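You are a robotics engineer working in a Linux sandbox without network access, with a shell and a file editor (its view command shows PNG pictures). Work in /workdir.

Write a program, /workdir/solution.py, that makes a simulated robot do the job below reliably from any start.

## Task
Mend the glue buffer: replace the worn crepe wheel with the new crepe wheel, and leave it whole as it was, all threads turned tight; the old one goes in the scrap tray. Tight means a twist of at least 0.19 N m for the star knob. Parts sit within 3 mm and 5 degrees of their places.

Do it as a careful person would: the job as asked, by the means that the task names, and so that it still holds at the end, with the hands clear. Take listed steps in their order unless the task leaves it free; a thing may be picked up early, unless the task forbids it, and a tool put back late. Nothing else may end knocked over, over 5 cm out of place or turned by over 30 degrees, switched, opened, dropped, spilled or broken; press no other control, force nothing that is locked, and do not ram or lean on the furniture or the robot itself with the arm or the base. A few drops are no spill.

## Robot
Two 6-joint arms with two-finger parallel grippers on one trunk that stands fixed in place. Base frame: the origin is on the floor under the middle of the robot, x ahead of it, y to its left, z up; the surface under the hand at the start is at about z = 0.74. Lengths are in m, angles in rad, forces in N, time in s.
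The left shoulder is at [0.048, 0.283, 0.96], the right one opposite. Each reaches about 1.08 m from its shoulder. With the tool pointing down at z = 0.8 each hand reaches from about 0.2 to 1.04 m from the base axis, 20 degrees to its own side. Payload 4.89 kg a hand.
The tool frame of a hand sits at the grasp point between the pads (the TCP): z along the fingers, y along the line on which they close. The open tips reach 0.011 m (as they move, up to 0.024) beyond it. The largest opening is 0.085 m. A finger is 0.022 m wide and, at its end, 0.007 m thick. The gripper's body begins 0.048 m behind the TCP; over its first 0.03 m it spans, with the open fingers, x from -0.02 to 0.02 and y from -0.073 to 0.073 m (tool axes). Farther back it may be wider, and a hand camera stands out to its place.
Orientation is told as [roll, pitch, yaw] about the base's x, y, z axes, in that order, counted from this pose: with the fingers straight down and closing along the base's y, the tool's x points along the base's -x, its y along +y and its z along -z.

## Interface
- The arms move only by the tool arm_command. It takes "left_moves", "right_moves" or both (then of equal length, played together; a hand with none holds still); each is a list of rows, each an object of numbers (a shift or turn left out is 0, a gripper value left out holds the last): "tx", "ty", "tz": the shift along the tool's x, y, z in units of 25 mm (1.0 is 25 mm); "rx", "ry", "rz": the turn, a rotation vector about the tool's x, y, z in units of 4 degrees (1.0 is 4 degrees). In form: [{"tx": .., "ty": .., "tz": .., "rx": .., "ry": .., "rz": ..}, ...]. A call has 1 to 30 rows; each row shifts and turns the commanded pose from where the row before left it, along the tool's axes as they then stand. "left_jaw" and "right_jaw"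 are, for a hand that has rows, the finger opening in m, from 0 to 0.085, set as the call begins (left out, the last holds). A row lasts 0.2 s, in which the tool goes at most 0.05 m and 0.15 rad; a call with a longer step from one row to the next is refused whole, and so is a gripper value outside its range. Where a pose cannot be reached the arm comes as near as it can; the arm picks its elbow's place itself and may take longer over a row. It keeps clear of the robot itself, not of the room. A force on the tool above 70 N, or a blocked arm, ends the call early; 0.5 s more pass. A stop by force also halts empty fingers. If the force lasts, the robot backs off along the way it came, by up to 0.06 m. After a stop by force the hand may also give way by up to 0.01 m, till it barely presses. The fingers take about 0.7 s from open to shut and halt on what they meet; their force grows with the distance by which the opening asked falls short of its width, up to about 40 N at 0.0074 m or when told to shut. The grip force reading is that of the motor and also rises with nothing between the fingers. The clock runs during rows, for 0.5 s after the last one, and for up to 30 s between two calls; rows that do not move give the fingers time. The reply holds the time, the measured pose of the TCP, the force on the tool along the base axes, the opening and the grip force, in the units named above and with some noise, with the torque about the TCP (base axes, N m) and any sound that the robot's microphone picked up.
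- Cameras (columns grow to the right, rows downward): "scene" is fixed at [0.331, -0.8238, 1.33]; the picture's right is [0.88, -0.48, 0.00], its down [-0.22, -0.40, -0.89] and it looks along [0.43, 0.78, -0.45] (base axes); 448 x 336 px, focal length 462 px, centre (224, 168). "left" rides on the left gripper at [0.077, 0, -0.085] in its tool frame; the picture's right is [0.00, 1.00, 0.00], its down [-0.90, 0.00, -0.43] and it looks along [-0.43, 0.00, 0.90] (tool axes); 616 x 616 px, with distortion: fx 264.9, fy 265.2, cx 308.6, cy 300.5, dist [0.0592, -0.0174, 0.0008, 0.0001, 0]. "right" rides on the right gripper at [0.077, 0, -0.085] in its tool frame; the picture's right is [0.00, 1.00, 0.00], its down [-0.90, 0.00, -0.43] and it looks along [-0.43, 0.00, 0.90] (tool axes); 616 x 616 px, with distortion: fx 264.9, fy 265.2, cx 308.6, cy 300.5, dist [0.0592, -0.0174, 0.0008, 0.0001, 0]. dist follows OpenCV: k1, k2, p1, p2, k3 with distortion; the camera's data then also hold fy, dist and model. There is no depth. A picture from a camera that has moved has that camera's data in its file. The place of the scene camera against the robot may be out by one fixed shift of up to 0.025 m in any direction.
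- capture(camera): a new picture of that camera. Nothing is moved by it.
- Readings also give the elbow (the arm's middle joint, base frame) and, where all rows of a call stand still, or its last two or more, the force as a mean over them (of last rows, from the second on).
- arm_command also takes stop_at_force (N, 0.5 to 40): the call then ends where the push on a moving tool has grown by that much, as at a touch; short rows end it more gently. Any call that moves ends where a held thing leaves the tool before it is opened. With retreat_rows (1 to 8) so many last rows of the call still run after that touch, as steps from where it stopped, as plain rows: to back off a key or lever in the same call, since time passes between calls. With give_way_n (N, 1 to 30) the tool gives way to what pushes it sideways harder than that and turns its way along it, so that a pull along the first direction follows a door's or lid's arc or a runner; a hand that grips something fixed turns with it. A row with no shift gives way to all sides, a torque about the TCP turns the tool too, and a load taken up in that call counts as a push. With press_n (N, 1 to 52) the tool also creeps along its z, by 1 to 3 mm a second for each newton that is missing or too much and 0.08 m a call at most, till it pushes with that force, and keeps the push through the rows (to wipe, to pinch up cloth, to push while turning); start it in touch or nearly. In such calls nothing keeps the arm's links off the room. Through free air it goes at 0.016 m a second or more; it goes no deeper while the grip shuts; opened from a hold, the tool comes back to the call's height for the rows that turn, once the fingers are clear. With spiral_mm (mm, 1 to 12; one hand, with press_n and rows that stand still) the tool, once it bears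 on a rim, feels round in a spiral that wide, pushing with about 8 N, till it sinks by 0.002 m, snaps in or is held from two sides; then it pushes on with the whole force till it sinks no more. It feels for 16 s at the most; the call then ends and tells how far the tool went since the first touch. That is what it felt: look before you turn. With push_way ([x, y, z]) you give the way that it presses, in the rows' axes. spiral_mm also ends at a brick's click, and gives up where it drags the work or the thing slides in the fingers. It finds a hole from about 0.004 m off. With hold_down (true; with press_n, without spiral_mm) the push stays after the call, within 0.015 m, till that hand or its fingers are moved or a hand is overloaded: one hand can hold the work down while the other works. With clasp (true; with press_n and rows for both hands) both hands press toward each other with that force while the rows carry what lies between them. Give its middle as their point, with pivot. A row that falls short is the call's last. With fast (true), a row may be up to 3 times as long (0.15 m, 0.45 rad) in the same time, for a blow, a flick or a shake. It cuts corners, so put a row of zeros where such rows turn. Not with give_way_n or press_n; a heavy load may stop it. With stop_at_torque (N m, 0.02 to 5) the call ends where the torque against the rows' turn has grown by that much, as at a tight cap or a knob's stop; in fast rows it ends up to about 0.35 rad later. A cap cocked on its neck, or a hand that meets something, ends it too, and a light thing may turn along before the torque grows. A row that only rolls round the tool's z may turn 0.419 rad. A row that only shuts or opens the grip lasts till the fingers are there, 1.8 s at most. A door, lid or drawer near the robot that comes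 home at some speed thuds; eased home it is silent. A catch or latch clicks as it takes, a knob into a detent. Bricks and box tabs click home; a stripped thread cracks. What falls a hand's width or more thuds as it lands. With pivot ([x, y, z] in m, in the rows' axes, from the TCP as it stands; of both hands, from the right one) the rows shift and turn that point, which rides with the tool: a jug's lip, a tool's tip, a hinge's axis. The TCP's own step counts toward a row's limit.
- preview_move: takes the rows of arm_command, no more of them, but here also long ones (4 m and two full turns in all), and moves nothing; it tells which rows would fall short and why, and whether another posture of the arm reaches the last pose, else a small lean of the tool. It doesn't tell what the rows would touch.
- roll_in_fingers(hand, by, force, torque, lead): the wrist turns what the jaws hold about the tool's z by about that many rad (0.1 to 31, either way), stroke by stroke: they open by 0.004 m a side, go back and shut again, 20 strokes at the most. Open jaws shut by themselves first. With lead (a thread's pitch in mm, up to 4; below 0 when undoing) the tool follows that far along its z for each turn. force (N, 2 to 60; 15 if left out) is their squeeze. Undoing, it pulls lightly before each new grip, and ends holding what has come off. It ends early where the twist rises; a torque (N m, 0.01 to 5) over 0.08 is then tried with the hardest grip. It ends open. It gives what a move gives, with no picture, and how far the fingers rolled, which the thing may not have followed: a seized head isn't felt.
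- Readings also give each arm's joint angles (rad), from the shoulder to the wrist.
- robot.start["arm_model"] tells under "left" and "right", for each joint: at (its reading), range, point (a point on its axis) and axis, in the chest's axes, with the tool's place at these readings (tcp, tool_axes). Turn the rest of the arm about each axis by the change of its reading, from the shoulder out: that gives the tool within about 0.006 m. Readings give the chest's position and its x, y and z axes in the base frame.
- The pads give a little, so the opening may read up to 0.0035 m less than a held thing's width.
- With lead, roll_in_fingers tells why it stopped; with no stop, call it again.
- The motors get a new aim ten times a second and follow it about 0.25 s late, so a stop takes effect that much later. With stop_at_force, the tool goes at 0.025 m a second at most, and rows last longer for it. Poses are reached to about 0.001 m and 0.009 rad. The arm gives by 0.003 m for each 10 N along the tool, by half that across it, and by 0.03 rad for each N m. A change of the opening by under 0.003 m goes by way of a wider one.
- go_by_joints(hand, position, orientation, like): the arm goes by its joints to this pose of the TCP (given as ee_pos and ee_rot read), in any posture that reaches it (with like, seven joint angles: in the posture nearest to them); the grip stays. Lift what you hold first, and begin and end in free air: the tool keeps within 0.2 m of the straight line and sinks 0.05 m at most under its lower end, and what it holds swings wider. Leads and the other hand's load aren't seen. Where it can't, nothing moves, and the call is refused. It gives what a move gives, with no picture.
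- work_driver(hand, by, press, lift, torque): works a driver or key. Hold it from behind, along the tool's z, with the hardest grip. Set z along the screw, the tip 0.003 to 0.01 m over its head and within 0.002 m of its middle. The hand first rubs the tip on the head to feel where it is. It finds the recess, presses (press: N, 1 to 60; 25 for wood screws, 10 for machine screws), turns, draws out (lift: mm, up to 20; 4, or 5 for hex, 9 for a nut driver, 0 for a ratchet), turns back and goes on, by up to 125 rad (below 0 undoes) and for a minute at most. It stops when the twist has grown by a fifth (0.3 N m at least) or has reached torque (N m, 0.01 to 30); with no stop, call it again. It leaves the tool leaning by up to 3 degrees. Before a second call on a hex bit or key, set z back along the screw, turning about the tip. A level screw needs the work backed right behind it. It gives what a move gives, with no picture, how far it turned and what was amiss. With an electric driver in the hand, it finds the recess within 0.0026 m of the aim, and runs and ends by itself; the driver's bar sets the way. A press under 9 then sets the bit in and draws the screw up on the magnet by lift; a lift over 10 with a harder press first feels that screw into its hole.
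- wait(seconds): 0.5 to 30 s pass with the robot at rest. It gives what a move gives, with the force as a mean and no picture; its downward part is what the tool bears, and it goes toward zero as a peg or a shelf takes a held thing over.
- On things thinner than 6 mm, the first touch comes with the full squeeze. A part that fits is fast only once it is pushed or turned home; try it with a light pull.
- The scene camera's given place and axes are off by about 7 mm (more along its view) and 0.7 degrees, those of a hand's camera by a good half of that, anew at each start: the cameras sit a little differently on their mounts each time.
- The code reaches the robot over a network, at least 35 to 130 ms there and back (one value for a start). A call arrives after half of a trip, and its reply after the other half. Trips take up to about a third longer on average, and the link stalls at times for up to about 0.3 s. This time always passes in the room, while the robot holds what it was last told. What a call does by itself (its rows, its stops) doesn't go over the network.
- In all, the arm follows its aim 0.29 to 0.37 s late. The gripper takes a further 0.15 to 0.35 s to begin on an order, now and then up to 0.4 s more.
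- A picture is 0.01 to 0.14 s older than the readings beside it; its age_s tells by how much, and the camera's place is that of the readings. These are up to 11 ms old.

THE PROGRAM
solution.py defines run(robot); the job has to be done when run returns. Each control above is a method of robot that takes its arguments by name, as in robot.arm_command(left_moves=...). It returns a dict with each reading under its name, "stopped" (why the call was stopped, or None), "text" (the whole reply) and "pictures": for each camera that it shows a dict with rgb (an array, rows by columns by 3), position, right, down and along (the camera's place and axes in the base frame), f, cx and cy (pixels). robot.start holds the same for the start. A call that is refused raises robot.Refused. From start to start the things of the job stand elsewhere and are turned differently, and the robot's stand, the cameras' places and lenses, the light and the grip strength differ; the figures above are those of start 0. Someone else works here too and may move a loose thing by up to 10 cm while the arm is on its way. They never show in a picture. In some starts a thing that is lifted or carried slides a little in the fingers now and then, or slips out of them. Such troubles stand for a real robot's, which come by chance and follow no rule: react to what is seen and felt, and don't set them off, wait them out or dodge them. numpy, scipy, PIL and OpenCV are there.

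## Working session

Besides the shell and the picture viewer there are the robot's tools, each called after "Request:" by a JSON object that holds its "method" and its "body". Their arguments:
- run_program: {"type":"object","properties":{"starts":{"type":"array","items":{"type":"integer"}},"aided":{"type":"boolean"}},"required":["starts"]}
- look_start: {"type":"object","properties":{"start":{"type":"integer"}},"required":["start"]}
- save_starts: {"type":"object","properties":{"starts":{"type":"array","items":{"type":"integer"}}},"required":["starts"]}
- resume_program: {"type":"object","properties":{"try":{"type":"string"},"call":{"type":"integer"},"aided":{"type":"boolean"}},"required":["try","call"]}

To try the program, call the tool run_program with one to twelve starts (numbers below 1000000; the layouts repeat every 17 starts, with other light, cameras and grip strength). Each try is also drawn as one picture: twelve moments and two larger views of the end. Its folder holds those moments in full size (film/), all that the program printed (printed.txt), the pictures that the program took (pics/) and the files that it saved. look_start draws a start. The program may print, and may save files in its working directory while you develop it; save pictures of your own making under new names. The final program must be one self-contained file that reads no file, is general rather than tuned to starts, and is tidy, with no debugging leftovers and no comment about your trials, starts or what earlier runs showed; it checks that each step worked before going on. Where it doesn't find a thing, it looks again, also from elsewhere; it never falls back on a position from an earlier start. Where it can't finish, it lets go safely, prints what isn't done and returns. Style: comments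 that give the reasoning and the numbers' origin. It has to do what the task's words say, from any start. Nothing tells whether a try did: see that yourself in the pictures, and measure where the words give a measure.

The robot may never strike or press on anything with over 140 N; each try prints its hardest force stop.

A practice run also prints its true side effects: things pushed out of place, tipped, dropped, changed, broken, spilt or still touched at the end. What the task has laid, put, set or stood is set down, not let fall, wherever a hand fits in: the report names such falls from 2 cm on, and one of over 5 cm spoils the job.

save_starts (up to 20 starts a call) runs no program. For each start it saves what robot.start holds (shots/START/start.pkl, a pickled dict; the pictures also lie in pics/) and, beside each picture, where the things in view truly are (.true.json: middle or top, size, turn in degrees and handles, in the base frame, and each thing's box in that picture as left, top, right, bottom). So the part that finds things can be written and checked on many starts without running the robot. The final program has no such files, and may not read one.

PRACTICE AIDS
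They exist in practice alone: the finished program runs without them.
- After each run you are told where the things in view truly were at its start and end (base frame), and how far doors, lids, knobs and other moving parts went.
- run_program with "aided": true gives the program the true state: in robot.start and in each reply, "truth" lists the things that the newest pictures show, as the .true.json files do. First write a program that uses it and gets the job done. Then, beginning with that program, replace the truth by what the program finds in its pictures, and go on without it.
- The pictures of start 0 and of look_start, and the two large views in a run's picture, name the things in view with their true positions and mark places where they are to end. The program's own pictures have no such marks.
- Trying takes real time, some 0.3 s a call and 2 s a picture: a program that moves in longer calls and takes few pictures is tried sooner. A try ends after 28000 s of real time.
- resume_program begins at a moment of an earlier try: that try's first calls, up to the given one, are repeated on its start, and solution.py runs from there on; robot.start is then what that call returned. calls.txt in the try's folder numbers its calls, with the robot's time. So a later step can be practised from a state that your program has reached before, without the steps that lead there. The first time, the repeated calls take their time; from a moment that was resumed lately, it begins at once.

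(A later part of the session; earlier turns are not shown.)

```bash
cd /workdir && grep -v candidate runs/030_start41/log.txt | grep -B32 "TROUBLE something" | grep -v capture | cut -c1-200; grep -h "    fallen" runs/030_*/log.txt | awk '{print $2, $NF}' | sort -k2 -n -r | head -30
```

```text
    fit star knob [ 0.8534 -0.4048  0.7403] 0.000 48.815 0.235
    fit star knob [ 0.7326 -0.4215  0.7403] 0.000 49.708 0.188
    fit star knob [ 0.8346 -0.4438  0.7424] 0.870 3.425 0.255
    fit star knob [ 0.8531 -0.4046  0.7397] 0.602 2.099 0.254
    fit star knob [ 0.7326 -0.4219  0.7392] 0.953 50.644 0.154
    fallen star knob [ 0.7767 -0.4652  0.768 ] 99.472 0.571
  #346 t802.4 r n12 {'jaw': 0.085} [0.521 -0.301 1.129] e [ 1.5 -0.9 -1.3] [0.002 -0.101 0.000] F [-0.67  0.4  -0.07] T 0.000 w 84.900  
  #348 t807.7 r n16 {'jaw': 0.085} [0.774 -0.467 0.956] e [ 0.6  1.1 -0.7] [-0.004 0.003 -1.782] F [ 0.43 -0.25 -0.4 ] T -0.010 w 84.900  
  #350 t811.2 r n14 {'jaw': 0.085} [0.784 -0.419 0.955] e [ 0.3 -0.  -0.9] [-0.003 0.002 -0.185] F [-0.1  -0.29 -0.08] T -0.050 w 84.900  
    fit star knob [ 0.8359 -0.4404  0.7403] 0.000 9.954 0.270
    fit star knob [ 0.8405 -0.4048  0.7403] 0.000 20.605 0.239
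    fit star knob [ 0.7834 -0.4143  0.7403] 0.000 45.828 0.418
    fit star knob [ 0.8362 -0.4417  0.7425] 2.204 9.768 0.257
    fit star knob [ 0.8407 -0.4054  0.7441] 1.719 17.026 0.228
    fit star knob [ 0.7826 -0.4133  0.7387] 2.997 48.453 0.489
    fallen star knob [ 0.7359 -0.4184  0.7637] 95.579 0.374
  #352 t823.3 r n12 {'jaw': 0.085} [0.824 -0.219 0.956] e [ 0.  -0.9 -0.1] [0.001 0.003 -1.447] F [0.09 0.48 0.39] T -0.020 w 84.900  
  #354 t826.8 r n14 {'jaw': 0.085} [0.818 -0.169 0.956] e [-0.  -0.1  0. ] [0.004 0.002 0.152] F [ 0.22  0.26 -0.21] T 0.020 w 84.900  
    fit star knob [ 0.8341 -0.1641  0.7403] 0.000 30.421 0.354
    fit star knob [ 0.7355 -0.1599  0.7403] 0.000 42.448 0.278
    fit star knob [ 0.779  -0.165   0.7403] 0.000 29.376 0.293
    fit star knob [ 0.8374 -0.162   0.7366] 1.082 2.511 0.384
    fit star knob [ 0.7355 -0.1586  0.739 ] 1.182 -0.004 0.251
    fit star knob [ 0.7785 -0.1684  0.7402] 1.162 3.832 0.280
    fallen star knob [ 0.8946 -0.2141  0.7554] 94.372 0.620
  #356 t839.5 r n13 {'jaw': 0.085} [0.896 -0.202 0.955] e [-0.7  0.5 -0.7] [0.005 -0.004 1.671] F [ 0.13  0.04 -0.01] T 0.020 w 84.900  
  #357 t844.5 r n11 {'force': 8} [0.897 -0.203 0.855] e [ 0.1 -0.6  6.6] [0.004 -0.004 1.671] F [ 0.3 -0.8 -1. ] T -0.020 w 84.900 the force on the tool changed by as much as was asked; the commanded 
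TROUBLE something is in the right hand's way
flange 0.750
flange 0.708
star 0.658
star 0.641
star 0.627
star 0.623
star 0.620
star 0.619
flange 0.617
star 0.614
star 0.612
star 0.611
star 0.611
star 0.608
star 0.607
star 0.606
star 0.604
star 0.604
star 0.603
star 0.602
star 0.601
star 0.600
star 0.595
star 0.594
star 0.593
star 0.591
flange 0.591
star 0.588
star 0.587
star 0.586
```

```bash
cd /workdir && cat > dev/stat_fallen.py <<'EOF'
import re,glob,numpy as np
from collections import defaultdict
R=defaultdict(list)
key={'star knob':'star','flange':'steel','new wheel':'new','worn wheel':'worn'}
for f in sorted(glob.glob('runs/02[1-9]_*/log.txt')+glob.glob('runs/03*/log.txt')):
    truth={}
    for l in open(f):
        if 'capture' in l:
            truth={m[0]:np.array(eval(m[1])) for m in re.findall(r'\| (\w+) (\[[^\]]*\])',l)}
            aided=bool(truth)
        m=re.match(r'\s+fallen (.*?) \[(.*?)\] (\S+) (\S+)',l)
        if m and aided:
            p=np.array(m[2].split(),float); t=truth.get(key[m[1]])
            ok=t is not None and np.linalg.norm(t-p)<0.028
            R[key[m[1]],ok].append((float(m[4]),f.split('/')[1],p.round(3).tolist(),round(float(m[3]))))
for k in sorted(R):
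    v=sorted(R[k],reverse=not k[1]); print(k,len(v),[x[0] for x in v][:28])
    if not k[1]: print('    ',v[:5])
EOF
python dev/stat_fallen.py
```

```text
('new', np.False_) 17 [0.406, 0.389, 0.377, 0.37, 0.359, 0.351, 0.346, 0.333, 0.327, 0.327, 0.325, 0.322, 0.305, 0.283, 0.276, 0.255, 0.252]
     [(0.406, '021_start25', [0.864, -0.083, 0.872], 105), (0.389, '021_start25', [0.866, -0.081, 0.87], 104), (0.377, '021_start25', [0.886, -0.002, 0.775], 81), (0.37, '021_start32', [0.735, -0.048, 0.792], 135), (0.359, '021_start25', [0.882, -0.067, 0.864], 101)]
('new', np.True_) 20 [0.787, 0.839, 0.84, 0.851, 0.853, 0.856, 0.876, 0.886, 0.899, 0.899, 0.913, 0.92, 0.923, 0.942, 0.952, 0.958, 0.974, 0.974, 0.991, 1.0]
('star', np.False_) 651 [0.745, 0.678, 0.669, 0.658, 0.652, 0.649, 0.643, 0.643, 0.641, 0.64, 0.633, 0.627, 0.623, 0.62, 0.619, 0.617, 0.614, 0.612, 0.611, 0.611, 0.608, 0.607, 0.606, 0.606, 0.605, 0.605, 0.604, 0.604]
     [(0.745, '021_start17', [0.76, 0.124, 0.758], 86), (0.678, '021_start17', [0.743, 0.136, 0.752], 79), (0.669, '021_start17', [0.865, -0.369, 0.767], 85), (0.658, '030_start41', [0.776, -0.176, 0.764], 91), (0.652, '021_start26', [0.9, -0.222, 0.771], 86)]
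('star', np.True_) 20 [0.36, 0.646, 0.676, 0.738, 0.747, 0.758, 0.759, 0.771, 0.784, 0.786, 0.804, 0.826, 0.838, 0.854, 0.864, 0.864, 0.895, 0.896, 0.899, 0.92]
('steel', np.False_) 278 [0.75, 0.708, 0.637, 0.628, 0.617, 0.615, 0.609, 0.605, 0.602, 0.601, 0.598, 0.597, 0.596, 0.591, 0.591, 0.584, 0.584, 0.581, 0.581, 0.574, 0.573, 0.567, 0.565, 0.564, 0.563, 0.562, 0.557, 0.557]
     [(0.75, '030_start30', [0.615, 0.358, 0.763], 84), (0.708, '030_start43', [0.853, 0.121, 0.763], 102), (0.637, '021_start20', [0.676, -0.115, 0.763], 93), (0.628, '028_start30', [0.727, 0.06, 0.762], 110), (0.617, '030_start33', [0.692, 0.278, 0.764], 99)]
('steel', np.True_) 6 [0.653, 0.775, 0.824, 0.825, 0.825, 0.864]
('worn', np.False_) 16 [0.985, 0.984, 0.98, 0.976, 0.968, 0.944, 0.944, 0.432, 0.404, 0.381, 0.373, 0.355, 0.35, 0.301, 0.297, 0.277]
     [(0.985, '028_start18', [0.666, -0.344, 0.741], 0), (0.984, '028_start18', [0.666, -0.345, 0.74], 0), (0.98, '021_start28', [0.509, -0.43, 0.74], 0), (0.976, '028_start18', [0.666, -0.345, 0.74], 0), (0.968, '028_start18', [0.666, -0.345, 0.741], 0)]
('worn', np.True_) 5 [0.932, 0.949, 0.952, 0.953, 0.956]
```

```bash
cd /workdir && ls && wc -l src/*.py && cat build.sh && cat src/1_geometry.py src/2_vision.py
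```

```text
__pycache__
a.png
b.png
build.sh
dev
m_hand0.png
m_hand1.png
m_hand2.png
m_scene.png
mont.py
pics
runs
shots
solution.py
src
start0
tools_truth.py
  195 src/1_geometry.py
  211 src/2_vision.py
  170 src/3_parts.py
  185 src/4_hand.py
  569 src/5_job.py
 1330 total
#!/bin/bash
# build.sh dev|final
cd /workdir
if [ "$1" = final ]; then cat src/[1-9]*.py | grep -v '# dev$' > solution.py; else cat src/[1-9]*.py dev/tail.py > solution.py; fi
python -m py_compile solution.py && wc -l solution.py
"""Change the crepe wheel of the glue buffer.

The right hand unscrews the star knob, lifts off flange and worn wheel, fits the new
wheel, puts the flange back and screws the knob tight. The scrap tray is beyond its
reach, so the left hand takes the worn wheel from the table to the tray.

Everything is located with the hand cameras, by fitting the outlines of the parts to the
edges in the pictures. Lengths are in m, angles in rad, forces in N.
"""
from dataclasses import dataclass
from functools import partial

import cv2
import numpy as np
from scipy.optimize import least_squares
from scipy.spatial.transform import Rotation

UP = np.array([0.0, 0.0, 1.0])
FINGERS_DOWN = np.diag([-1.0, 1.0, -1.0])  # tool axes at roll = pitch = yaw = 0
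STILL = (np.zeros(3), np.zeros(3))  # a row without shift or turn
OPEN = 0.085  # the widest opening
TABLE_GUESS = 0.74  # from the robot's data sheet; the calibration measures it

# The buffer, as measured on it.
COLLAR = 0.100  # the collar that carries the wheel, above the table
HOUSING_TOP, SHAFT_TOP, STUD_TOP = -0.014, 0.038, 0.066  # above the collar
BUFFER_RADIUS = 0.13  # the housing's corners, from the spindle
PITCH = 0.00125  # M8
THREAD_LENGTH = 0.008  # the knob's way from where the thread takes to its seat
TRAY_FLOOR, TRAY_RIM = 0.004, 0.035  # the scrap tray, above the table

STROKE = np.radians(300)  # five of the knob's six lobes; the wrist has 350 degrees
FEED = PITCH * STROKE / (2 * np.pi)  # the knob's way in one stroke
TIGHT = 0.30  # N m: the 0.19 asked for, plus six times the noise of three readings' mean
FALLEN = 0.5  # the tilt beyond which a part is not gripped from above as it stands
MOST_LEAN = 0.96  # with more, the gripper's body would come down to the table before the part
GOOD_MATCH = 0.6  # share of an outline on edges: a part gives over 0.75, anything else under 0.35


class Trouble(Exception):
    """A step did not work."""


def wrap(angle, period=2 * np.pi):
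    return (angle + period / 2) % period - period / 2


def turn_by(vector):
    return Rotation.from_rotvec(vector).as_matrix()


def turn_of(matrix):
    return Rotation.from_matrix(matrix).as_rotvec()


def heading(yaw):
    return np.array([np.cos(yaw), np.sin(yaw), 0.0])


def pointing_down(yaw, lean=0.0):
    """Tool axes; a lean tips the fingers forward, and the camera's view with them."""
    return turn_by(yaw * UP) @ turn_by([0.0, -lean, 0.0]) @ FINGERS_DOWN


def yaw_of(axes):
    return np.arctan2(axes[1, 0] - axes[0, 1], axes[0, 0] + axes[1, 1])


def at_height(point, z):
    return np.array([point[0], point[1], z])


def apart(a, b):
    """Distance as seen from above."""
    return np.hypot(a[0] - b[0], a[1] - b[1])


def tip_reach(opening):
    """How far the finger tips stand out beyond the TCP.

    They swing on links of 57 mm: 11 mm when open, 24 mm near shut (data sheet).
    """
    return np.sqrt(0.0571**2 - (opening / 2 - 0.0054) ** 2) - 0.0324


@dataclass
class Pose:
    """Middle of a part's foot, and the part's axes."""

    foot: np.ndarray
    axes: np.ndarray

    @classmethod
    def upright(cls, foot, yaw=0.0):
        return cls(np.array(foot, float), turn_by(yaw * UP))

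    def moved(self, step):
        return Pose(self.foot + step[:3], turn_by(step[3:6]) @ self.axes)

    @property
    def yaw(self):
        return yaw_of(self.axes)

    @property
    def tilt(self):
        return np.arccos(np.clip(self.axes[2, 2], -1, 1))


# ---------------------------------------------------------------- shapes of the parts


def circle(radius, lobes=0, swing=0.0):
    angle = np.linspace(0, 2 * np.pi, 24 if radius < 0.006 else 72, endpoint=False)
    radii = radius + swing * np.cos(lobes * angle)
    return radii[:, None] * np.c_[np.cos(angle), np.sin(angle)]


def rectangle(length, width, per_side):
    """Points on the four sides, leaving out the corners, where no edge is straight."""
    along = np.linspace(-0.35, 0.35, per_side)
    half = np.full(per_side, 0.5)
    sides = [(half, along), (-along, half), (-half, -along), (along, -half)]
    return np.concatenate([np.c_[x * length, y * width] for x, y in sides])


def tangents_of(profile):
    ahead = np.roll(profile, -1, axis=0) - profile
    behind = np.roll(ahead, 1, axis=0)
    # Beside the gap at a rectangle's corner, the shorter step gives the direction.
    ratio = np.hypot(*ahead.T)[:, None] / np.hypot(*behind.T)[:, None]
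    tangents = ahead * (ratio < 1.4) + behind * (ratio > 1 / 1.4)
    return tangents / np.hypot(*tangents.T)[:, None]


class Shape:
    """Drums (profile, bottom, top) on one axis, and flat marks (profile, height)."""

    def __init__(self, drums, marks=(), screens=()):
        self.drums = drums
        # What can hide an edge: (radius, bottom, top).
        self.solids = [(np.hypot(*p.T).max(), z0, z1) for p, z0, z1 in drums] + list(screens)
        self.height = max(top for _, _, top in drums)
        # Each point of an edge, with its drum and that drum's extent from there along the axis.
        rims = [(p, z, k, z0 + z1 - 2 * z) for k, (p, z0, z1) in enumerate(drums) for z in (z0, z1)]
        rims += [(p, z, -1, 0) for p, z in marks]
        table = np.concatenate([np.c_[p, tangents_of(p), np.tile(rest, (len(p), 1))] for p, *rest in rims])
        self.points, self.tangents = table[:, [0, 1, 4]], np.c_[table[:, 2:4], np.zeros(len(table))]
        self.owners, self.walls = table[:, 5], table[:, 6]

    def outline(self, eye):
        """Points and directions of the edges that show from eye, in the part's axes."""
        sight = eye - self.points
        # A rim on the far side shows only where its wall faces the eye and looks 2 mm wide or more.
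        facing = self.tangents[:, 1] * sight[:, 0] - self.tangents[:, 0] * sight[:, 1]
        shows = (self.walls * sight[:, 2] <= 0) | (facing * abs(self.walls) > 0.002 * abs(sight[:, 2]))
        edges = [(self.points[shows], self.tangents[shows], self.owners[shows])]
        if np.hypot(*eye[:2]) > 1.5 * abs(eye[2]):  # from the side, the walls have outlines too
            for k, (profile, z0, z1) in enumerate(self.drums):
                aside = profile @ [eye[1], -eye[0]] / ((eye[:2] - profile) @ eye[:2])
                line = [(*profile[end], z) for end in (aside.argmin(), aside.argmax())
                        for z in np.linspace(z0 + 0.002, z1 - 0.002, 6)]
                edges.append((line, np.tile(UP, (len(line), 1)), np.full(len(line), k)))
        points, tangents, owners = map(np.concatenate, zip(*edges))
        sight, shows = eye - points + 1e-9, np.ones(len(points), bool)
        nearest = -(points * sight)[:, :2].sum(1) / (sight[:, :2] ** 2).sum(1)
        for k, (radius, z0, z1) in enumerate(self.solids):
            # Where the line of sight enters and leaves the solid's layer, and how near it gets to the axis.
            enter, leave = np.sort([(z - points[:, 2]) / sight[:, 2] for z in (z0 + 1e-5, z1 - 1e-5)], axis=0)
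            t = np.clip(nearest, np.maximum(enter, 0), leave)
            beside = np.hypot(*(points + t[:, None] * sight)[:, :2].T) > radius + 0.0005
            shows &= beside | (leave < 0) | (enter > 1) | (owners == k)
        return points[shows], tangents[shows]

    def base(self, pose):
        """The point under the part's middle, as low as the part reaches."""
        middle = pose.foot + pose.axes[:, 2] * self.height / 2
        return at_height(middle, pose.foot[2] + (self.points @ pose.axes[2]).min())

    def resting(self, base, axes):
        """The pose with these axes and this base."""
        return Pose(base - self.base(Pose(np.zeros(3), axes)), axes)


# Sizes were measured on the parts; heights count from each part's foot.
RIM, HUB = (circle(0.0419), 0.0, 0.026), (circle(0.019), 0.026, 0.040)
DISC = (circle(0.0239), 0.0, 0.012)
STAR, BOSS = circle(0.0189, lobes=6, swing=0.0019), (circle(0.01), 0.0, 0.0083)
SQUARE = rectangle(0.0147, 0.0147, 8)
WHEEL = Shape([RIM, HUB], [(SQUARE, 0.0), (SQUARE, 0.040)])
FLANGE = Shape([DISC], [(circle(0.0045), 0.0), (circle(0.0045), 0.012)])
KNOB = Shape([(STAR, 0.0083, 0.024), BOSS], [(circle(0.0043), 0.0), (circle(0.0043), 0.024)])
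# On the spindle the stud hides some of the bore, and the gap round the shaft looks wider.
WHEEL_ON_SPINDLE = Shape([RIM, HUB], [(rectangle(0.015, 0.015, 8), 0.040)], [(0.004, SHAFT_TOP, STUD_TOP)])
FLANGE_ON_SPINDLE = Shape([DISC])
WHOLE_STACK = Shape([RIM, (STAR, 0.0603, 0.076)], [(circle(0.0043), 0.076)], [(0.024, 0.040, 0.052)])


# ---------------------------------------------------------------- pictures

# Hues as (ln red/green, ln blue/green, tolerance), with the grey table as white.
GREEN = (-0.29, -0.18, 0.12)
YELLOW = (0.21, -0.76, 0.22)
BROWN = (0.16, -0.21, 0.14)
ORANGE = (0.68, -0.88, 0.30)
GREY = (0.0, 0.0, 0.12)


class Camera:
    """What has been learnt about a hand camera: its white, and how it sits on the gripper."""

    def __init__(self):
        self.white = None
        self.place = self.axes = None  # as given with its first picture, in the tool's axes
        self.mount = np.zeros(6)  # the shift and turn by which those are off, in its own axes


class View:
    """One picture of a hand camera."""

    def __init__(self, picture, camera, tcp, tool_axes, opening):
        self.camera = camera
        self.rgb = cv2.GaussianBlur(np.asarray(picture["rgb"], np.float32), (0, 0), 0.6)
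        self.focal = np.array([picture["f"], picture.get("fy", picture["f"])])
        self.centre = np.array([picture["cx"], picture["cy"]])
        self.dist = picture.get("dist", np.zeros(5))
        if camera.white is None:
            # The upper half of a camera's first picture is mostly table.
            camera.white = np.median(self.rgb[: len(self.rgb) // 2].reshape(-1, 3), axis=0)
            camera.place = (picture["position"] - tcp) @ tool_axes
            axes = Rotation.from_matrix([picture["right"], picture["down"], picture["along"]])
            camera.axes = axes.as_matrix() @ tool_axes
        # The places given with the pictures and the tool's readings disagree by up to 2 mm.
        # The hand is steered by the readings, so the camera's pose is derived from them too.
        self.given_place, self.given_axes = tcp + tool_axes @ camera.place, camera.axes @ tool_axes.T
        self.clear = self._clear_of_gripper(tcp, tool_axes, opening)

    def _clear_of_gripper(self, tcp, tool_axes, opening):
        mask = np.zeros(self.rgb.shape[:2], np.uint8)
        mask[4 : int(0.74 * len(mask)), 4:-4] = 1  # the gripper's body fills the last quarter
        inner, tip = opening / 2 - 0.001, tip_reach(opening) + 0.002
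        corners = [(x, y, tip) for x in (-0.013, 0.013) for y in (inner, inner + 0.011)]
        corners += [(x, y, -0.05) for x in (-0.02, 0.02) for y in (inner - 0.003, 0.09)]
        for side in (1, -1):
            finger = self.project(tcp + (np.array(corners) * [1, side, 1]) @ tool_axes.T)
            cv2.fillConvexPoly(mask, cv2.convexHull(finger.astype(np.int32)), 0)
        return mask

    def place(self, mount=None):
        mount = self.camera.mount if mount is None else mount
        return self.given_place + mount[:3] @ self.given_axes

    def project(self, points, mount=None):
        mount = self.camera.mount if mount is None else mount
        q = (points - self.place(mount)) @ (turn_by(mount[3:]) @ self.given_axes).T
        depth = np.maximum(q[..., 2], 1e-3)
        # Far outside the picture the lens polynomial would fold back into it.
        x, y = np.clip(q[..., 0] / depth, -1.5, 1.5), np.clip(q[..., 1] / depth, -1.5, 1.5)
        k1, k2, p1, p2, k3 = self.dist
        r2 = x * x + y * y
        gain = 1 + r2 * (k1 + r2 * (k2 + r2 * k3))
        u = x * gain + 2 * p1 * x * y + p2 * (r2 + 2 * x * x)
        v = y * gain + 2 * p2 * x * y + p1 * (r2 + 2 * y * y)
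        return np.stack([u, v], -1) * self.focal + self.centre

    def sample(self, pixels):
        return cv2.remap(self.rgb, pixels.astype(np.float32), None, cv2.INTER_CUBIC)

    def ridges(self):
        """For eight directions: how near each pixel is to an edge that runs that way."""
        down, right = np.gradient(self.rgb, axis=(0, 1))
        maps = []
        for x, y, _ in map(heading, np.arange(8) * np.pi / 8):
            along, across = np.abs(x * right + y * down).max(2), np.abs(x * down - y * right).max(2)
            edge = np.clip((across - 2 * along - 1) / 3, 0, 1) * self.clear  # the grain makes slopes of 1
            maps.append(cv2.GaussianBlur(cv2.dilate(edge, np.ones((3, 3))), (0, 0), 1.2))
        return np.array(maps)

    def shows(self, pixels):
        return cv2.remap(self.clear, pixels.astype(np.float32), None, cv2.INTER_NEAREST) > 0


class Plan:
    """A picture redrawn as seen from straight above, for things at one height."""

    def __init__(self, view, middle, half, z, cell):
        steps = np.arange(-half, half + cell / 2, cell)
        x, y = np.meshgrid(middle[0] + steps, middle[1] + steps, indexing="ij")
        self.cell = cell
        self.points = np.dstack([x, y, np.full_like(x, z)])
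        pixels = view.project(self.points)
        self.seen = view.shows(pixels)
        # The 4 grey levels keep the hues of black pixels from being all noise.
        self.rgb = (np.maximum(view.sample(pixels), 0) + 4) / (view.camera.white + 4)
        self.light = self.rgb.mean(2)

    def hue(self, hue):
        red, green, blue = np.log(cv2.GaussianBlur(self.rgb, (0, 0), 1.0)).transpose(2, 0, 1)
        return self.seen & (np.hypot(red - green - hue[0], blue - green - hue[1]) < hue[2])

    def black(self):
        """The knob has a third of the table's light, and two thirds where it glints."""
        around = cv2.morphologyEx(self.light, cv2.MORPH_CLOSE, np.ones((int(0.06 / self.cell) | 1,) * 2))
        return self.hue(GREY) & (self.light < np.maximum(0.7 * around, 0.5))

    def plain(self):
        """Where the surface is bare: neither dark, nor changing by over 1.5 % a millimetre."""
        return self.seen & (self.light > 0.5) & (np.hypot(*self.slopes()).max(2) < 15 * self.cell)

    def slopes(self):
        smooth = cv2.GaussianBlur(self.rgb, (0, 0), 0.8)
        return [slope * self.seen[..., None] for slope in np.gradient(smooth, axis=(0, 1))]

    def _around(self, radius):
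        for angle in np.linspace(0, 2 * np.pi, 32, endpoint=False):
            way = heading(angle)[:2]
            yield way, np.float32([[1, 0, -way[1] * radius / self.cell], [0, 1, -way[0] * radius / self.cell]])

    def share(self, mask, radius):
        """For each cell: how much of a circle round it lies in the mask."""
        mask = mask.astype(np.float32)
        return np.mean([cv2.warpAffine(mask, shift, mask.shape) for _, shift in self._around(radius)], 0)

    def roundness(self, radius):
        """For each cell: how much of a circle round it runs along an edge."""
        along_x, along_y = self.slopes()
        total = np.zeros(self.seen.shape, np.float32)
        for (x, y), shift in self._around(radius):
            across = np.abs(x * along_x + y * along_y).max(2)
            along = np.abs(x * along_y - y * along_x).max(2)
            # A step of 10 % in light counts in full, so that no single bold edge wins.
            edge = np.clip((across - 1.5 * along) / 0.03, 0, 1).astype(np.float32)
            total += cv2.warpAffine(edge, shift, edge.shape)
        return total / 32


def edges_near(view, shape, pose, mount, reach):
    """For each showing point of the outline: the edge within reach pixels across it."""
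    points, tangents = shape.outline((view.place(mount) - pose.foot) @ pose.axes)
    pixels = view.project(pose.foot + points @ pose.axes.T, mount)
    ahead = view.project(pose.foot + (points + 0.0005 * tangents) @ pose.axes.T, mount) - pixels
    ahead /= np.hypot(*ahead.T)[:, None] + 1e-9
    across = np.c_[ahead[:, 1], -ahead[:, 0]]
    offsets = np.arange(-reach - 1, reach + 1.1, 0.25)
    lines = pixels[:, None] + offsets[:, None] * across[:, None]
    profile = sum(view.sample(lines + side * ahead[:, None]) for side in (-1, 0, 1)) / 3
    slope = np.linalg.norm(profile[:, 4:] - profile[:, :-4], axis=2)  # grey levels per pixel
    offsets = offsets[2:-2]
    crest = (slope[:, 1:-1] >= slope[:, :-2]) & (slope[:, 1:-1] > slope[:, 2:])
    liking = crest * np.sqrt(slope[:, 1:-1]) * np.exp(-0.5 * (offsets[1:-1] / reach) ** 2)
    best, each = liking.argmax(1) + 1, np.arange(len(points))
    before, peak, after = (slope[each, best + k] for k in (-1, 0, 1))
    offset = offsets[best] + np.clip((after - before) / (8 * (2 * peak - before - after) + 1e-6), -0.25, 0.25)
    # The grain makes slopes of up to 2; from 10 on an edge counts in full.
    weight = np.clip((peak - 2) / 8, 0, 1) * (liking.max(1) > 0)
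    keep = view.shows(pixels[:, None])[:, 0]
    return points[keep], (pixels + offset[:, None] * across)[keep], across[keep], weight[keep]


@dataclass
class Fit:
    pose: Pose
    mount: np.ndarray
    match: float  # the share of the outline that lies on edges, in the worst of the views


# How far a fit may be expected to move a pose: x, y, z, two tilts, yaw.
ON_SURFACE = (0.005, 0.005, 0, 0, 0, 0.2)
UPRIGHT = (0.005, 0.005, 0.005, 0, 0, 0.2)
LOOSE = (0.004, 0.004, 0.003, 0.06, 0.06, 0.2)
ANYHOW = (0.004, 0.004, 0.004, 0.15, 0.15, 0.15)
FROM_AFAR = (6, 4, 3, 2, 1.5, 1.5)  # pixels within which an edge is sought, round by round
MOUNT_SPREAD = (0.005,) * 3 + (0.01,) * 3  # data sheet: about 4 mm and 0.4 degrees


def fit(shape, views, pose, spread, with_mount=False, reaches=(4, 3, 2, 1.5, 1.5)):
    """Move the shape (and the camera on its mount) till its outline lies on the edges."""
    spread = np.r_[spread, np.array(MOUNT_SPREAD) * with_mount]
    free = np.flatnonzero(spread)

    def unpack(x):
        step = np.zeros(12)
        step[free] = x * spread[free]
        return pose.moved(step), views[0].camera.mount + step[6:]

    def misses(x, edges):
        now, mount = unpack(x)
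        return np.concatenate([
            ((view.project(now.foot + points @ now.axes.T, mount) - pixels) * across).sum(1)
            for view, (points, pixels, across, _) in zip(views, edges)])

    x = np.zeros(len(free))
    for reach in reaches:
        edges = [edges_near(view, shape, *unpack(x), reach) for view in views]
        weights = np.concatenate([edge[3] for edge in edges])
        miss = misses(x, edges)
        slopes = np.array([misses(x + 0.01 * unit, edges) - miss for unit in np.eye(len(x))]).T / 0.01
        step = np.zeros(len(x))
        for _ in range(6):  # least squares that lets go of far edges (Cauchy weights)
            heed = weights / (1 + ((miss + slopes @ step) / (reach / 4)) ** 2)
            step = np.linalg.solve(slopes.T @ (slopes * heed[:, None]) + np.eye(len(x)),
                                   -slopes.T @ (miss * heed) - x)
        x = x + step
    hits = (np.abs(misses(x, edges)) < 0.8) * np.minimum(3 * weights, 1)
    ends = np.cumsum([len(edge[0]) for edge in edges])[:-1]
    # Fewer than 40 points are too little of a part to trust.
    return Fit(*unpack(x), min(part.sum() / max(len(part), 40) for part in np.split(hits, ends)))
```

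```bash
cd /workdir && cat src/3_parts.py
```

```text
# ---------------------------------------------------------------- telling the parts apart
# Each likeness gets plan(height above the foot) and rates every cell from 0 to 1.


def like_wheel(hue):
    def likeness(plan):
        crepe, hub = plan(0.026), plan(0.040)
        return crepe.share(crepe.hue(hue), 0.034) * hub.roundness(0.019) * hub.share(hub.hue(GREY), 0.014)

    return likeness


def like_flange(plan):
    top = plan(0.012)
    steel = (1 + top.share(top.hue(GREY), 0.013)) / 2  # it may mirror a colour
    return steel * np.sqrt(top.roundness(0.024) * top.roundness(0.0045))


def like_knob(plan):
    top = plan(0.024)
    black = top.black()
    face = top.share(black, 0.008) * top.share(black, 0.013)  # upside down, its brass boss would show
    return face * top.share(top.seen & ~black, 0.026) * (1 + top.roundness(0.0042)) / 2


def like_stack(plan):
    knob, wheel, housing = plan(0.076), plan(0.026), plan(HOUSING_TOP)
    return (knob.share(knob.black(), 0.010) * (0.2 + knob.roundness(0.0042))
            * wheel.roundness(0.042) * (0.5 + housing.share(housing.hue(GREEN), 0.06)))


def like_patch(mask_of, size):
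    """A part that has fallen over is a lone patch of its colour, of about this half-width."""
    def likeness(plan):
        top = plan(1.7 * size)
        boss = np.ones((int(0.022 / top.cell) | 1,) * 2)  # the knob's brass leaves a hole that wide
        mask = cv2.morphologyEx(mask_of(top).astype(np.float32), cv2.MORPH_CLOSE, boss)
        return cv2.GaussianBlur(mask, (0, 0), size / top.cell) * np.maximum(1 - 2 * top.share(mask, 3 * size), 0)

    return likeness


def like_island(plan):
    """Steel has no colour of its own: the flange on its edge is a blot on a bare surface."""
    top = plan(0.015)
    plain = top.plain()
    blot = cv2.GaussianBlur((top.seen & ~plain).astype(np.float32), (0, 0), 0.01 / top.cell)
    return blot * top.share(plain, 0.036) ** 2


@dataclass(frozen=True)
class Thing:
    name: str
    shape: Shape
    period: float  # its outline repeats after this turn; 0 for a plain disc
    upright: object  # likenesses
    fallen: object = None
    mounted: Shape = None  # its shape as it shows on the spindle
    width: float = 0.0  # between the fingers
    tips: float = 0.0  # where the finger tips belong, above its foot
    seat: float = 0.0  # where its foot belongs, above the spindle's collar


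# The tips stay 2 mm above what lies under the gripped drum, so that the pads cover most of it.
NEW_WHEEL, WORN_WHEEL = (
    Thing(name, WHEEL, np.pi / 2, like_wheel(hue), like_patch(partial(Plan.hue, hue=hue), 0.02),
          WHEEL_ON_SPINDLE, width=0.038, tips=0.028)
    for name, hue in (("new wheel", YELLOW), ("worn wheel", BROWN)))
STEEL_FLANGE = Thing("flange", FLANGE, 0.0, like_flange, like_island,
                     FLANGE_ON_SPINDLE, width=0.048, tips=0.002, seat=0.040)
STAR_KNOB = Thing("star knob", KNOB, np.pi / 3, like_knob, like_patch(Plan.black, 0.011),
                  KNOB, width=0.037, tips=0.007, seat=0.052)
STACK = Thing("spindle", WHOLE_STACK, np.pi / 3, like_stack)


def rated_places(view, likeness, middle, half, count):
    """The likeliest places with their ratings, at the height of middle and within half of it."""
    cell = 0.001 if half < 0.2 else 0.002
    score = likeness(lambda height: Plan(view, middle, half, middle[2] + height, cell))
    for _ in range(count):
        row, column = np.unravel_index(score.argmax(), score.shape)
        note("      candidate", middle + [row * cell - half, column * cell - half, 0], score.max())  # dev
        yield middle + [row * cell - half, column * cell - half, 0], score[row, column]
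        cv2.circle(score, (int(column), int(row)), int(0.04 / cell), 0, -1)


def candidates(view, likeness, middle, half, count=1):
    return [place for place, rating in rated_places(view, likeness, middle, half, count) if rating > 0.1]


def fit_any_yaw(thing, shape, views, pose, spread, **options):
    """A fit finds the yaw from 8 degrees off, so start it every 15 degrees."""
    yaws = np.arange(0, thing.period - 0.01, np.pi / 12) if thing.period else [0.0]
    fits = [fit(shape, views, Pose(pose.foot, pose.axes @ turn_by(yaw * UP)), spread, **options)
            for yaw in yaws]
    return max(fits, key=lambda found: found.match)


def first_fit(thing, shape, views, poses, spreads):
    """The pose of the first good fit, trying the spreads and the poses in turn, or None."""
    for spread in spreads:
        for pose in poses:
            found = fit_any_yaw(thing, shape, views, pose, spread, reaches=FROM_AFAR)
            note("    fit", thing.name, found.pose.foot, np.degrees(found.pose.tilt), np.degrees(found.pose.yaw), found.match)  # dev
            if found.match > GOOD_MATCH:
                # Once more from there: the first start may have been far enough off to bias it.
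                return fit(shape, views, found.pose, spread).pose
    return None


def locate(views, thing, middle, half):
    """Pose of the thing standing upright within half of middle, or None."""
    poses = [Pose.upright(foot) for foot in candidates(views[-1], thing.upright, middle, half, 3)]
    return first_fit(thing, thing.shape, views, poses, (ON_SURFACE, LOOSE))


def attitudes(last_tilt):
    """Axes for every direction in which a part may point, 10 degrees apart."""
    for tilt in np.radians(np.arange(0, last_tilt + 1, 10)):
        for way in np.linspace(0, 2 * np.pi, int(36 * np.sin(tilt)) + 1, endpoint=False):
            yield turn_by(tilt * heading(way))


def locate_fallen(views, thing, middle):
    """Pose of the thing lying any way up near middle, or None."""
    ridges = [view.ridges() for view in views]
    steps = np.arange(-0.015, 0.016, 0.003)  # a patch's middle is within 15 mm of the part's
    shifts = np.array([(x, y, 0) for x in steps for y in steps])

    def rated(pose):
        """The pose at its best shift, and how much of its outline is near an edge there."""
        score = 1
        for view, ridge in zip(views, ridges):
            points, tangents = thing.shape.outline((view.place() - pose.foot) @ pose.axes)
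            points, tangents = pose.foot + points[::3] @ pose.axes.T, tangents[::3] @ pose.axes.T
            right, down = (view.project(points + 0.0005 * tangents) - view.project(points)).T
            direction = np.round(np.arctan2(down, right) * 8 / np.pi).astype(int) % 8
            pixels = np.clip(view.project(points + shifts[:, None]).round(), 0, len(view.rgb) - 1).astype(int)
            score = score * ridge[direction, pixels[..., 1], pixels[..., 0]].mean(1)
        return Pose(pose.foot + shifts[score.argmax()], pose.axes), score.max()

    for base in candidates(views[-1], thing.fallen, middle, 0.07):
        # A plain disc is the same either way up.
        tried = [rated(thing.shape.resting(base, axes)) for axes in attitudes(180 if thing.period else 90)]
        poses = [pose for pose, _ in sorted(tried, key=lambda entry: -entry[1])[:6]]
        # The widest drum makes most of the outline, and looks the same turned over.
        _, bottom, top = thing.shape.drums[0]
        poses += [Pose(pose.foot + (bottom + top) * pose.axes[:, 2], pose.axes * [1, -1, -1]) for pose in poses]
        fits = [fit_any_yaw(thing, thing.shape, views, pose, ANYHOW, reaches=FROM_AFAR) for pose in poses]
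        found = max(fits, key=lambda found: found.match)
        note("    fallen", thing.name, found.pose.foot, np.degrees(found.pose.tilt), found.match)  # dev
        if found.match > GOOD_MATCH:
            return found.pose
    return None


def locate_tray(view, middle):
    """Middle of the orange tray's floor (or None), and whether its whole rim shows."""
    plan = Plan(view, middle, 0.4, middle[2] + TRAY_RIM, 0.002)
    count, labels, stats, _ = cv2.connectedComponentsWithStats(plan.hue(ORANGE).astype(np.uint8))
    areas = stats[1:, cv2.CC_STAT_AREA] * plan.cell**2
    if count < 2 or areas.max() < 0.003:  # a sixth of the tray
        return None, False
    centre, sides, _ = cv2.minAreaRect(plan.points[labels == 1 + areas.argmax(), :2].astype(np.float32))
    note("    tray", np.array(centre), np.array(sides))  # dev
    # The rim measures 0.136 by 0.145 m.
    whole = abs(min(sides) - 0.136) < 0.009 and abs(max(sides) - 0.145) < 0.009
    return at_height(centre, middle[2] + TRAY_FLOOR), whole
```

```bash
cd /workdir && cat src/4_hand.py
```

```text
# ---------------------------------------------------------------- a hand


class Hand:
    """One arm with its gripper and camera, moved by poses in the base frame."""

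    def __init__(self, robot, side, places):
        self.robot, self.side = robot, side
        self.places = places  # thing: where it was last known to be; shared by both hands
        self.reply = robot.start
        self.camera = Camera()
        self.base = np.add(robot.start["chest position"], robot.start["arm_model"][side]["point"][0])
        self.held = None  # the thing in the fingers
        self.grasp = None  # its pose in the tool's axes
        self.span = None  # its width between the pads
        self._reset_aim()

    def reading(self, name):
        return self.reply[f"{self.side}_{name}"]

    @property
    def tcp(self):
        return np.array(self.reading("ee_pos"))

    @property
    def axes(self):
        return Rotation.from_euler("xyz", self.reading("ee_rot")).as_matrix() @ FINGERS_DOWN

    @property
    def opening(self):
        return self.reading("gripper_width")

    @property
    def held_pose(self):
        return Pose(self.tcp + self.axes @ self.grasp.foot, self.axes @ self.grasp.axes)

    @property
    def held_base(self):
        return self.held.shape.base(self.held_pose)

    def azimuth(self, point):
        """The yaw at which the wrist is in the middle of its range over this point."""
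        x, y = point[:2] - self.base[:2]
        # By the arm's model, the wrist sits 0.133 m inside the arm's plane.
        offset = np.arcsin(0.133 / max(np.hypot(x, y), 0.2))
        return np.arctan2(y, x) + (offset if self.side == "left" else -offset)

    def within_reach(self, point):
        """The point, drawn in towards the arm's base if the hand cannot point down at it."""
        # By the arm's model: upper arm and forearm span 0.80 m short of being straight,
        # and end 0.2 m above the TCP, 0.1 m behind it and 0.133 m to its side.
        rise = point[2] + 0.2 - self.base[2]
        reach = np.hypot(np.sqrt(0.80**2 - rise**2) + 0.1, 0.133)
        return at_height(self.base + (point - self.base) * min(reach / apart(point, self.base), 1), point[2])

    def reaches(self, point):
        return apart(self.within_reach(point), point) < 0.001

    # Rows count from the commanded pose, the aim, which no reading gives. It is kept by dead
    # reckoning, and a Kalman filter corrects it whenever the tool is at rest in free air.

    def _reset_aim(self):
        self.aim, self.aim_axes = self.tcp, self.axes
        self.doubt = np.array([0.002, 0.008]) ** 2  # variances of place and orientation

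    def _learn_aim(self, travel):
        # The tool comes to rest some 0.6 mm (after a long way 1.6 mm) and 4 mrad off its aim.
        scatter = np.array([0.0006 + 0.01 * min(travel, 0.1), 0.004]) ** 2
        self.doubt += [self.doubt[1] * travel**2, 0] + scatter / 200
        gain = self.doubt / (self.doubt + scatter)
        self.doubt *= 1 - gain
        self.aim = self.aim + gain[0] * (self.tcp - self.aim)
        self.aim_axes = turn_by(gain[1] * turn_of(self.axes @ self.aim_axes.T)) @ self.aim_axes

    def play(self, steps, jaw=None, **options):
        """Send steps of (shift, turn) in the tool's axes. Returns why they were stopped, or ""."""
        rows = [dict(zip(("tx", "ty", "tz", "rx", "ry", "rz"),
                         map(float, np.r_[shift / 0.025, np.degrees(turn) / 4])))
                for shift, turn in steps]
        if jaw is not None and not self.held:
            options[f"{self.side}_jaw"] = jaw
        try:
            self.reply = self.robot.arm_command(**{f"{self.side}_moves": rows}, **options)
        except self.robot.Refused as refusal:
            raise Trouble(f"the {self.side} arm refused a move ({refusal})") from refusal
        stopped, start = self.reply["stopped"] or "", self.aim
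        for shift, turn in steps:
            self.aim, self.aim_axes = self.aim + self.aim_axes @ shift, self.aim_axes @ turn_by(turn)
        note_call(self, len(steps), options)  # dev
        if "row's line" in stopped:  # a touch leaves the aim on its way, level with the tool
            way = (self.aim - start) / np.linalg.norm(self.aim - start)
            self.aim = start + way * ((self.tcp - start) @ way)
        elif stopped or "press_n" in options:
            self._reset_aim()
        # The pads give by up to 3.5 mm; twice that narrower, and there is nothing between them.
        if self.held and ("left the tool" in stopped or self.opening < self.span - 0.007):
            name = self.held.name
            self.release()
            raise Trouble(f"the {name} slipped out of the fingers")
        return stopped

    def _steps(self, start, end, stride):
        """A straight path between two (place, axes), whose yaw keeps off the gap in the wrist's range."""
        ends = []
        for place, frame in (start, end):
            middle = self.azimuth(place)
            yaw = middle + wrap(yaw_of(frame @ FINGERS_DOWN) - middle)
            ends.append(np.r_[place, yaw, turn_of(turn_by(-yaw * UP) @ frame @ FINGERS_DOWN)])
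        change = ends[1] - ends[0]
        swing = abs(change[3]) + np.linalg.norm(change[4:])
        count = int(max(np.linalg.norm(change[:3]) / stride, swing / 0.14)) + 1  # a row may turn 0.15
        path = np.linspace(*ends, count + 1)
        frames = [turn_by(at[3] * UP) @ turn_by(at[4:]) @ FINGERS_DOWN for at in path]
        return [(change[:3] / count @ a, turn_of(a.T @ b)) for a, b in zip(frames, frames[1:])]

    def _run(self, steps, jaw=None, **options):
        for first in range(0, len(steps), 30):  # a call takes 30 rows
            stopped = self.play(steps[first : first + 30], jaw, **options)
            if stopped:
                return stopped
        return ""

    def move(self, point, axes=None, jaw=None, via=()):
        """Move through free air, by way of these (place, axes).

        A still row after each leg keeps the arm, which is 0.37 s late, from cutting the
        corner. One more at the end covers the age of the next picture (0.14 s).
        """
        goal = point, self.aim_axes if axes is None else axes
        for corners in (via, ()):
            travel = np.linalg.norm(point - self.aim)
            poses = [(self.aim, self.aim_axes), *corners, goal]
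            steps = [step for leg in zip(poses, poses[1:]) for step in self._steps(*leg, 0.04) + [STILL]]
            if self._run(steps + [STILL], jaw):
                raise Trouble(f"the {self.side} hand was stopped on its way")
            if np.linalg.norm(self.tcp - point) < 0.008:
                return self._learn_aim(travel)
            self._reset_aim()
        raise Trouble(f"the {self.side} hand does not reach {np.round(point, 2)}")

    def feel(self, point, force, stride=0.004):
        """Move slowly till the push has grown by force. Returns whether it met something."""
        steps = self._steps((self.aim, self.aim_axes), (point, self.aim_axes), stride)
        return bool(self._run(steps, stop_at_force=force))

    def roll(self, angle, sink=0.0, stride=0.4, **options):
        """Turn about the fingers' axis (above 0 is clockwise from above), sinking evenly."""
        count = int(abs(angle) / stride) + 1
        return self.play([(UP * sink / count, UP * angle / count)] * count, **options)

    def grip(self, thing, pose, width):
        """Shut on the thing at this pose, and check that something of this width is there."""
        self.play([STILL], jaw=0)
        if abs(self.opening - width) > 0.0045:
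            raise Trouble(f"the fingers missed the {thing.name}")
        self.held, self.span = thing, width
        self.note_grasp(pose)
        self.grasp.foot[1] = 0  # the fingers have centred it

    def note_grasp(self, pose):
        self.grasp = Pose((pose.foot - self.tcp) @ self.axes, self.axes.T @ pose.axes)

    def release(self):
        """Open by 8 mm a side."""
        width = self.opening
        if self.held:
            self.places[self.held], width = self.held_base, self.span
        self.held = None
        self.play([STILL], jaw=min(width + 0.016, OPEN))

    def righted(self, yaw):
        """Tool axes at this yaw, leaning so as to hold the thing upright, or as nearly as can be."""
        lying = Pose(self.tcp, pointing_down(yaw) @ self.grasp.axes)
        hinge = np.cross(lying.axes[:, 2], UP)
        return turn_by(hinge / (np.linalg.norm(hinge) + 1e-9) * min(lying.tilt, MOST_LEAN)) @ pointing_down(yaw)

    def tool_for(self, base, axes):
        """The tool's pose with these axes that has the held thing just resting on base."""
        return self.held.shape.resting(base, axes @ self.grasp.axes).foot - axes @ self.grasp.foot, axes

    def look(self):
        picture = self.robot.capture(camera=self.side)["pictures"][self.side]
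        return View(picture, self.camera, self.tcp, self.axes, self.opening)
```

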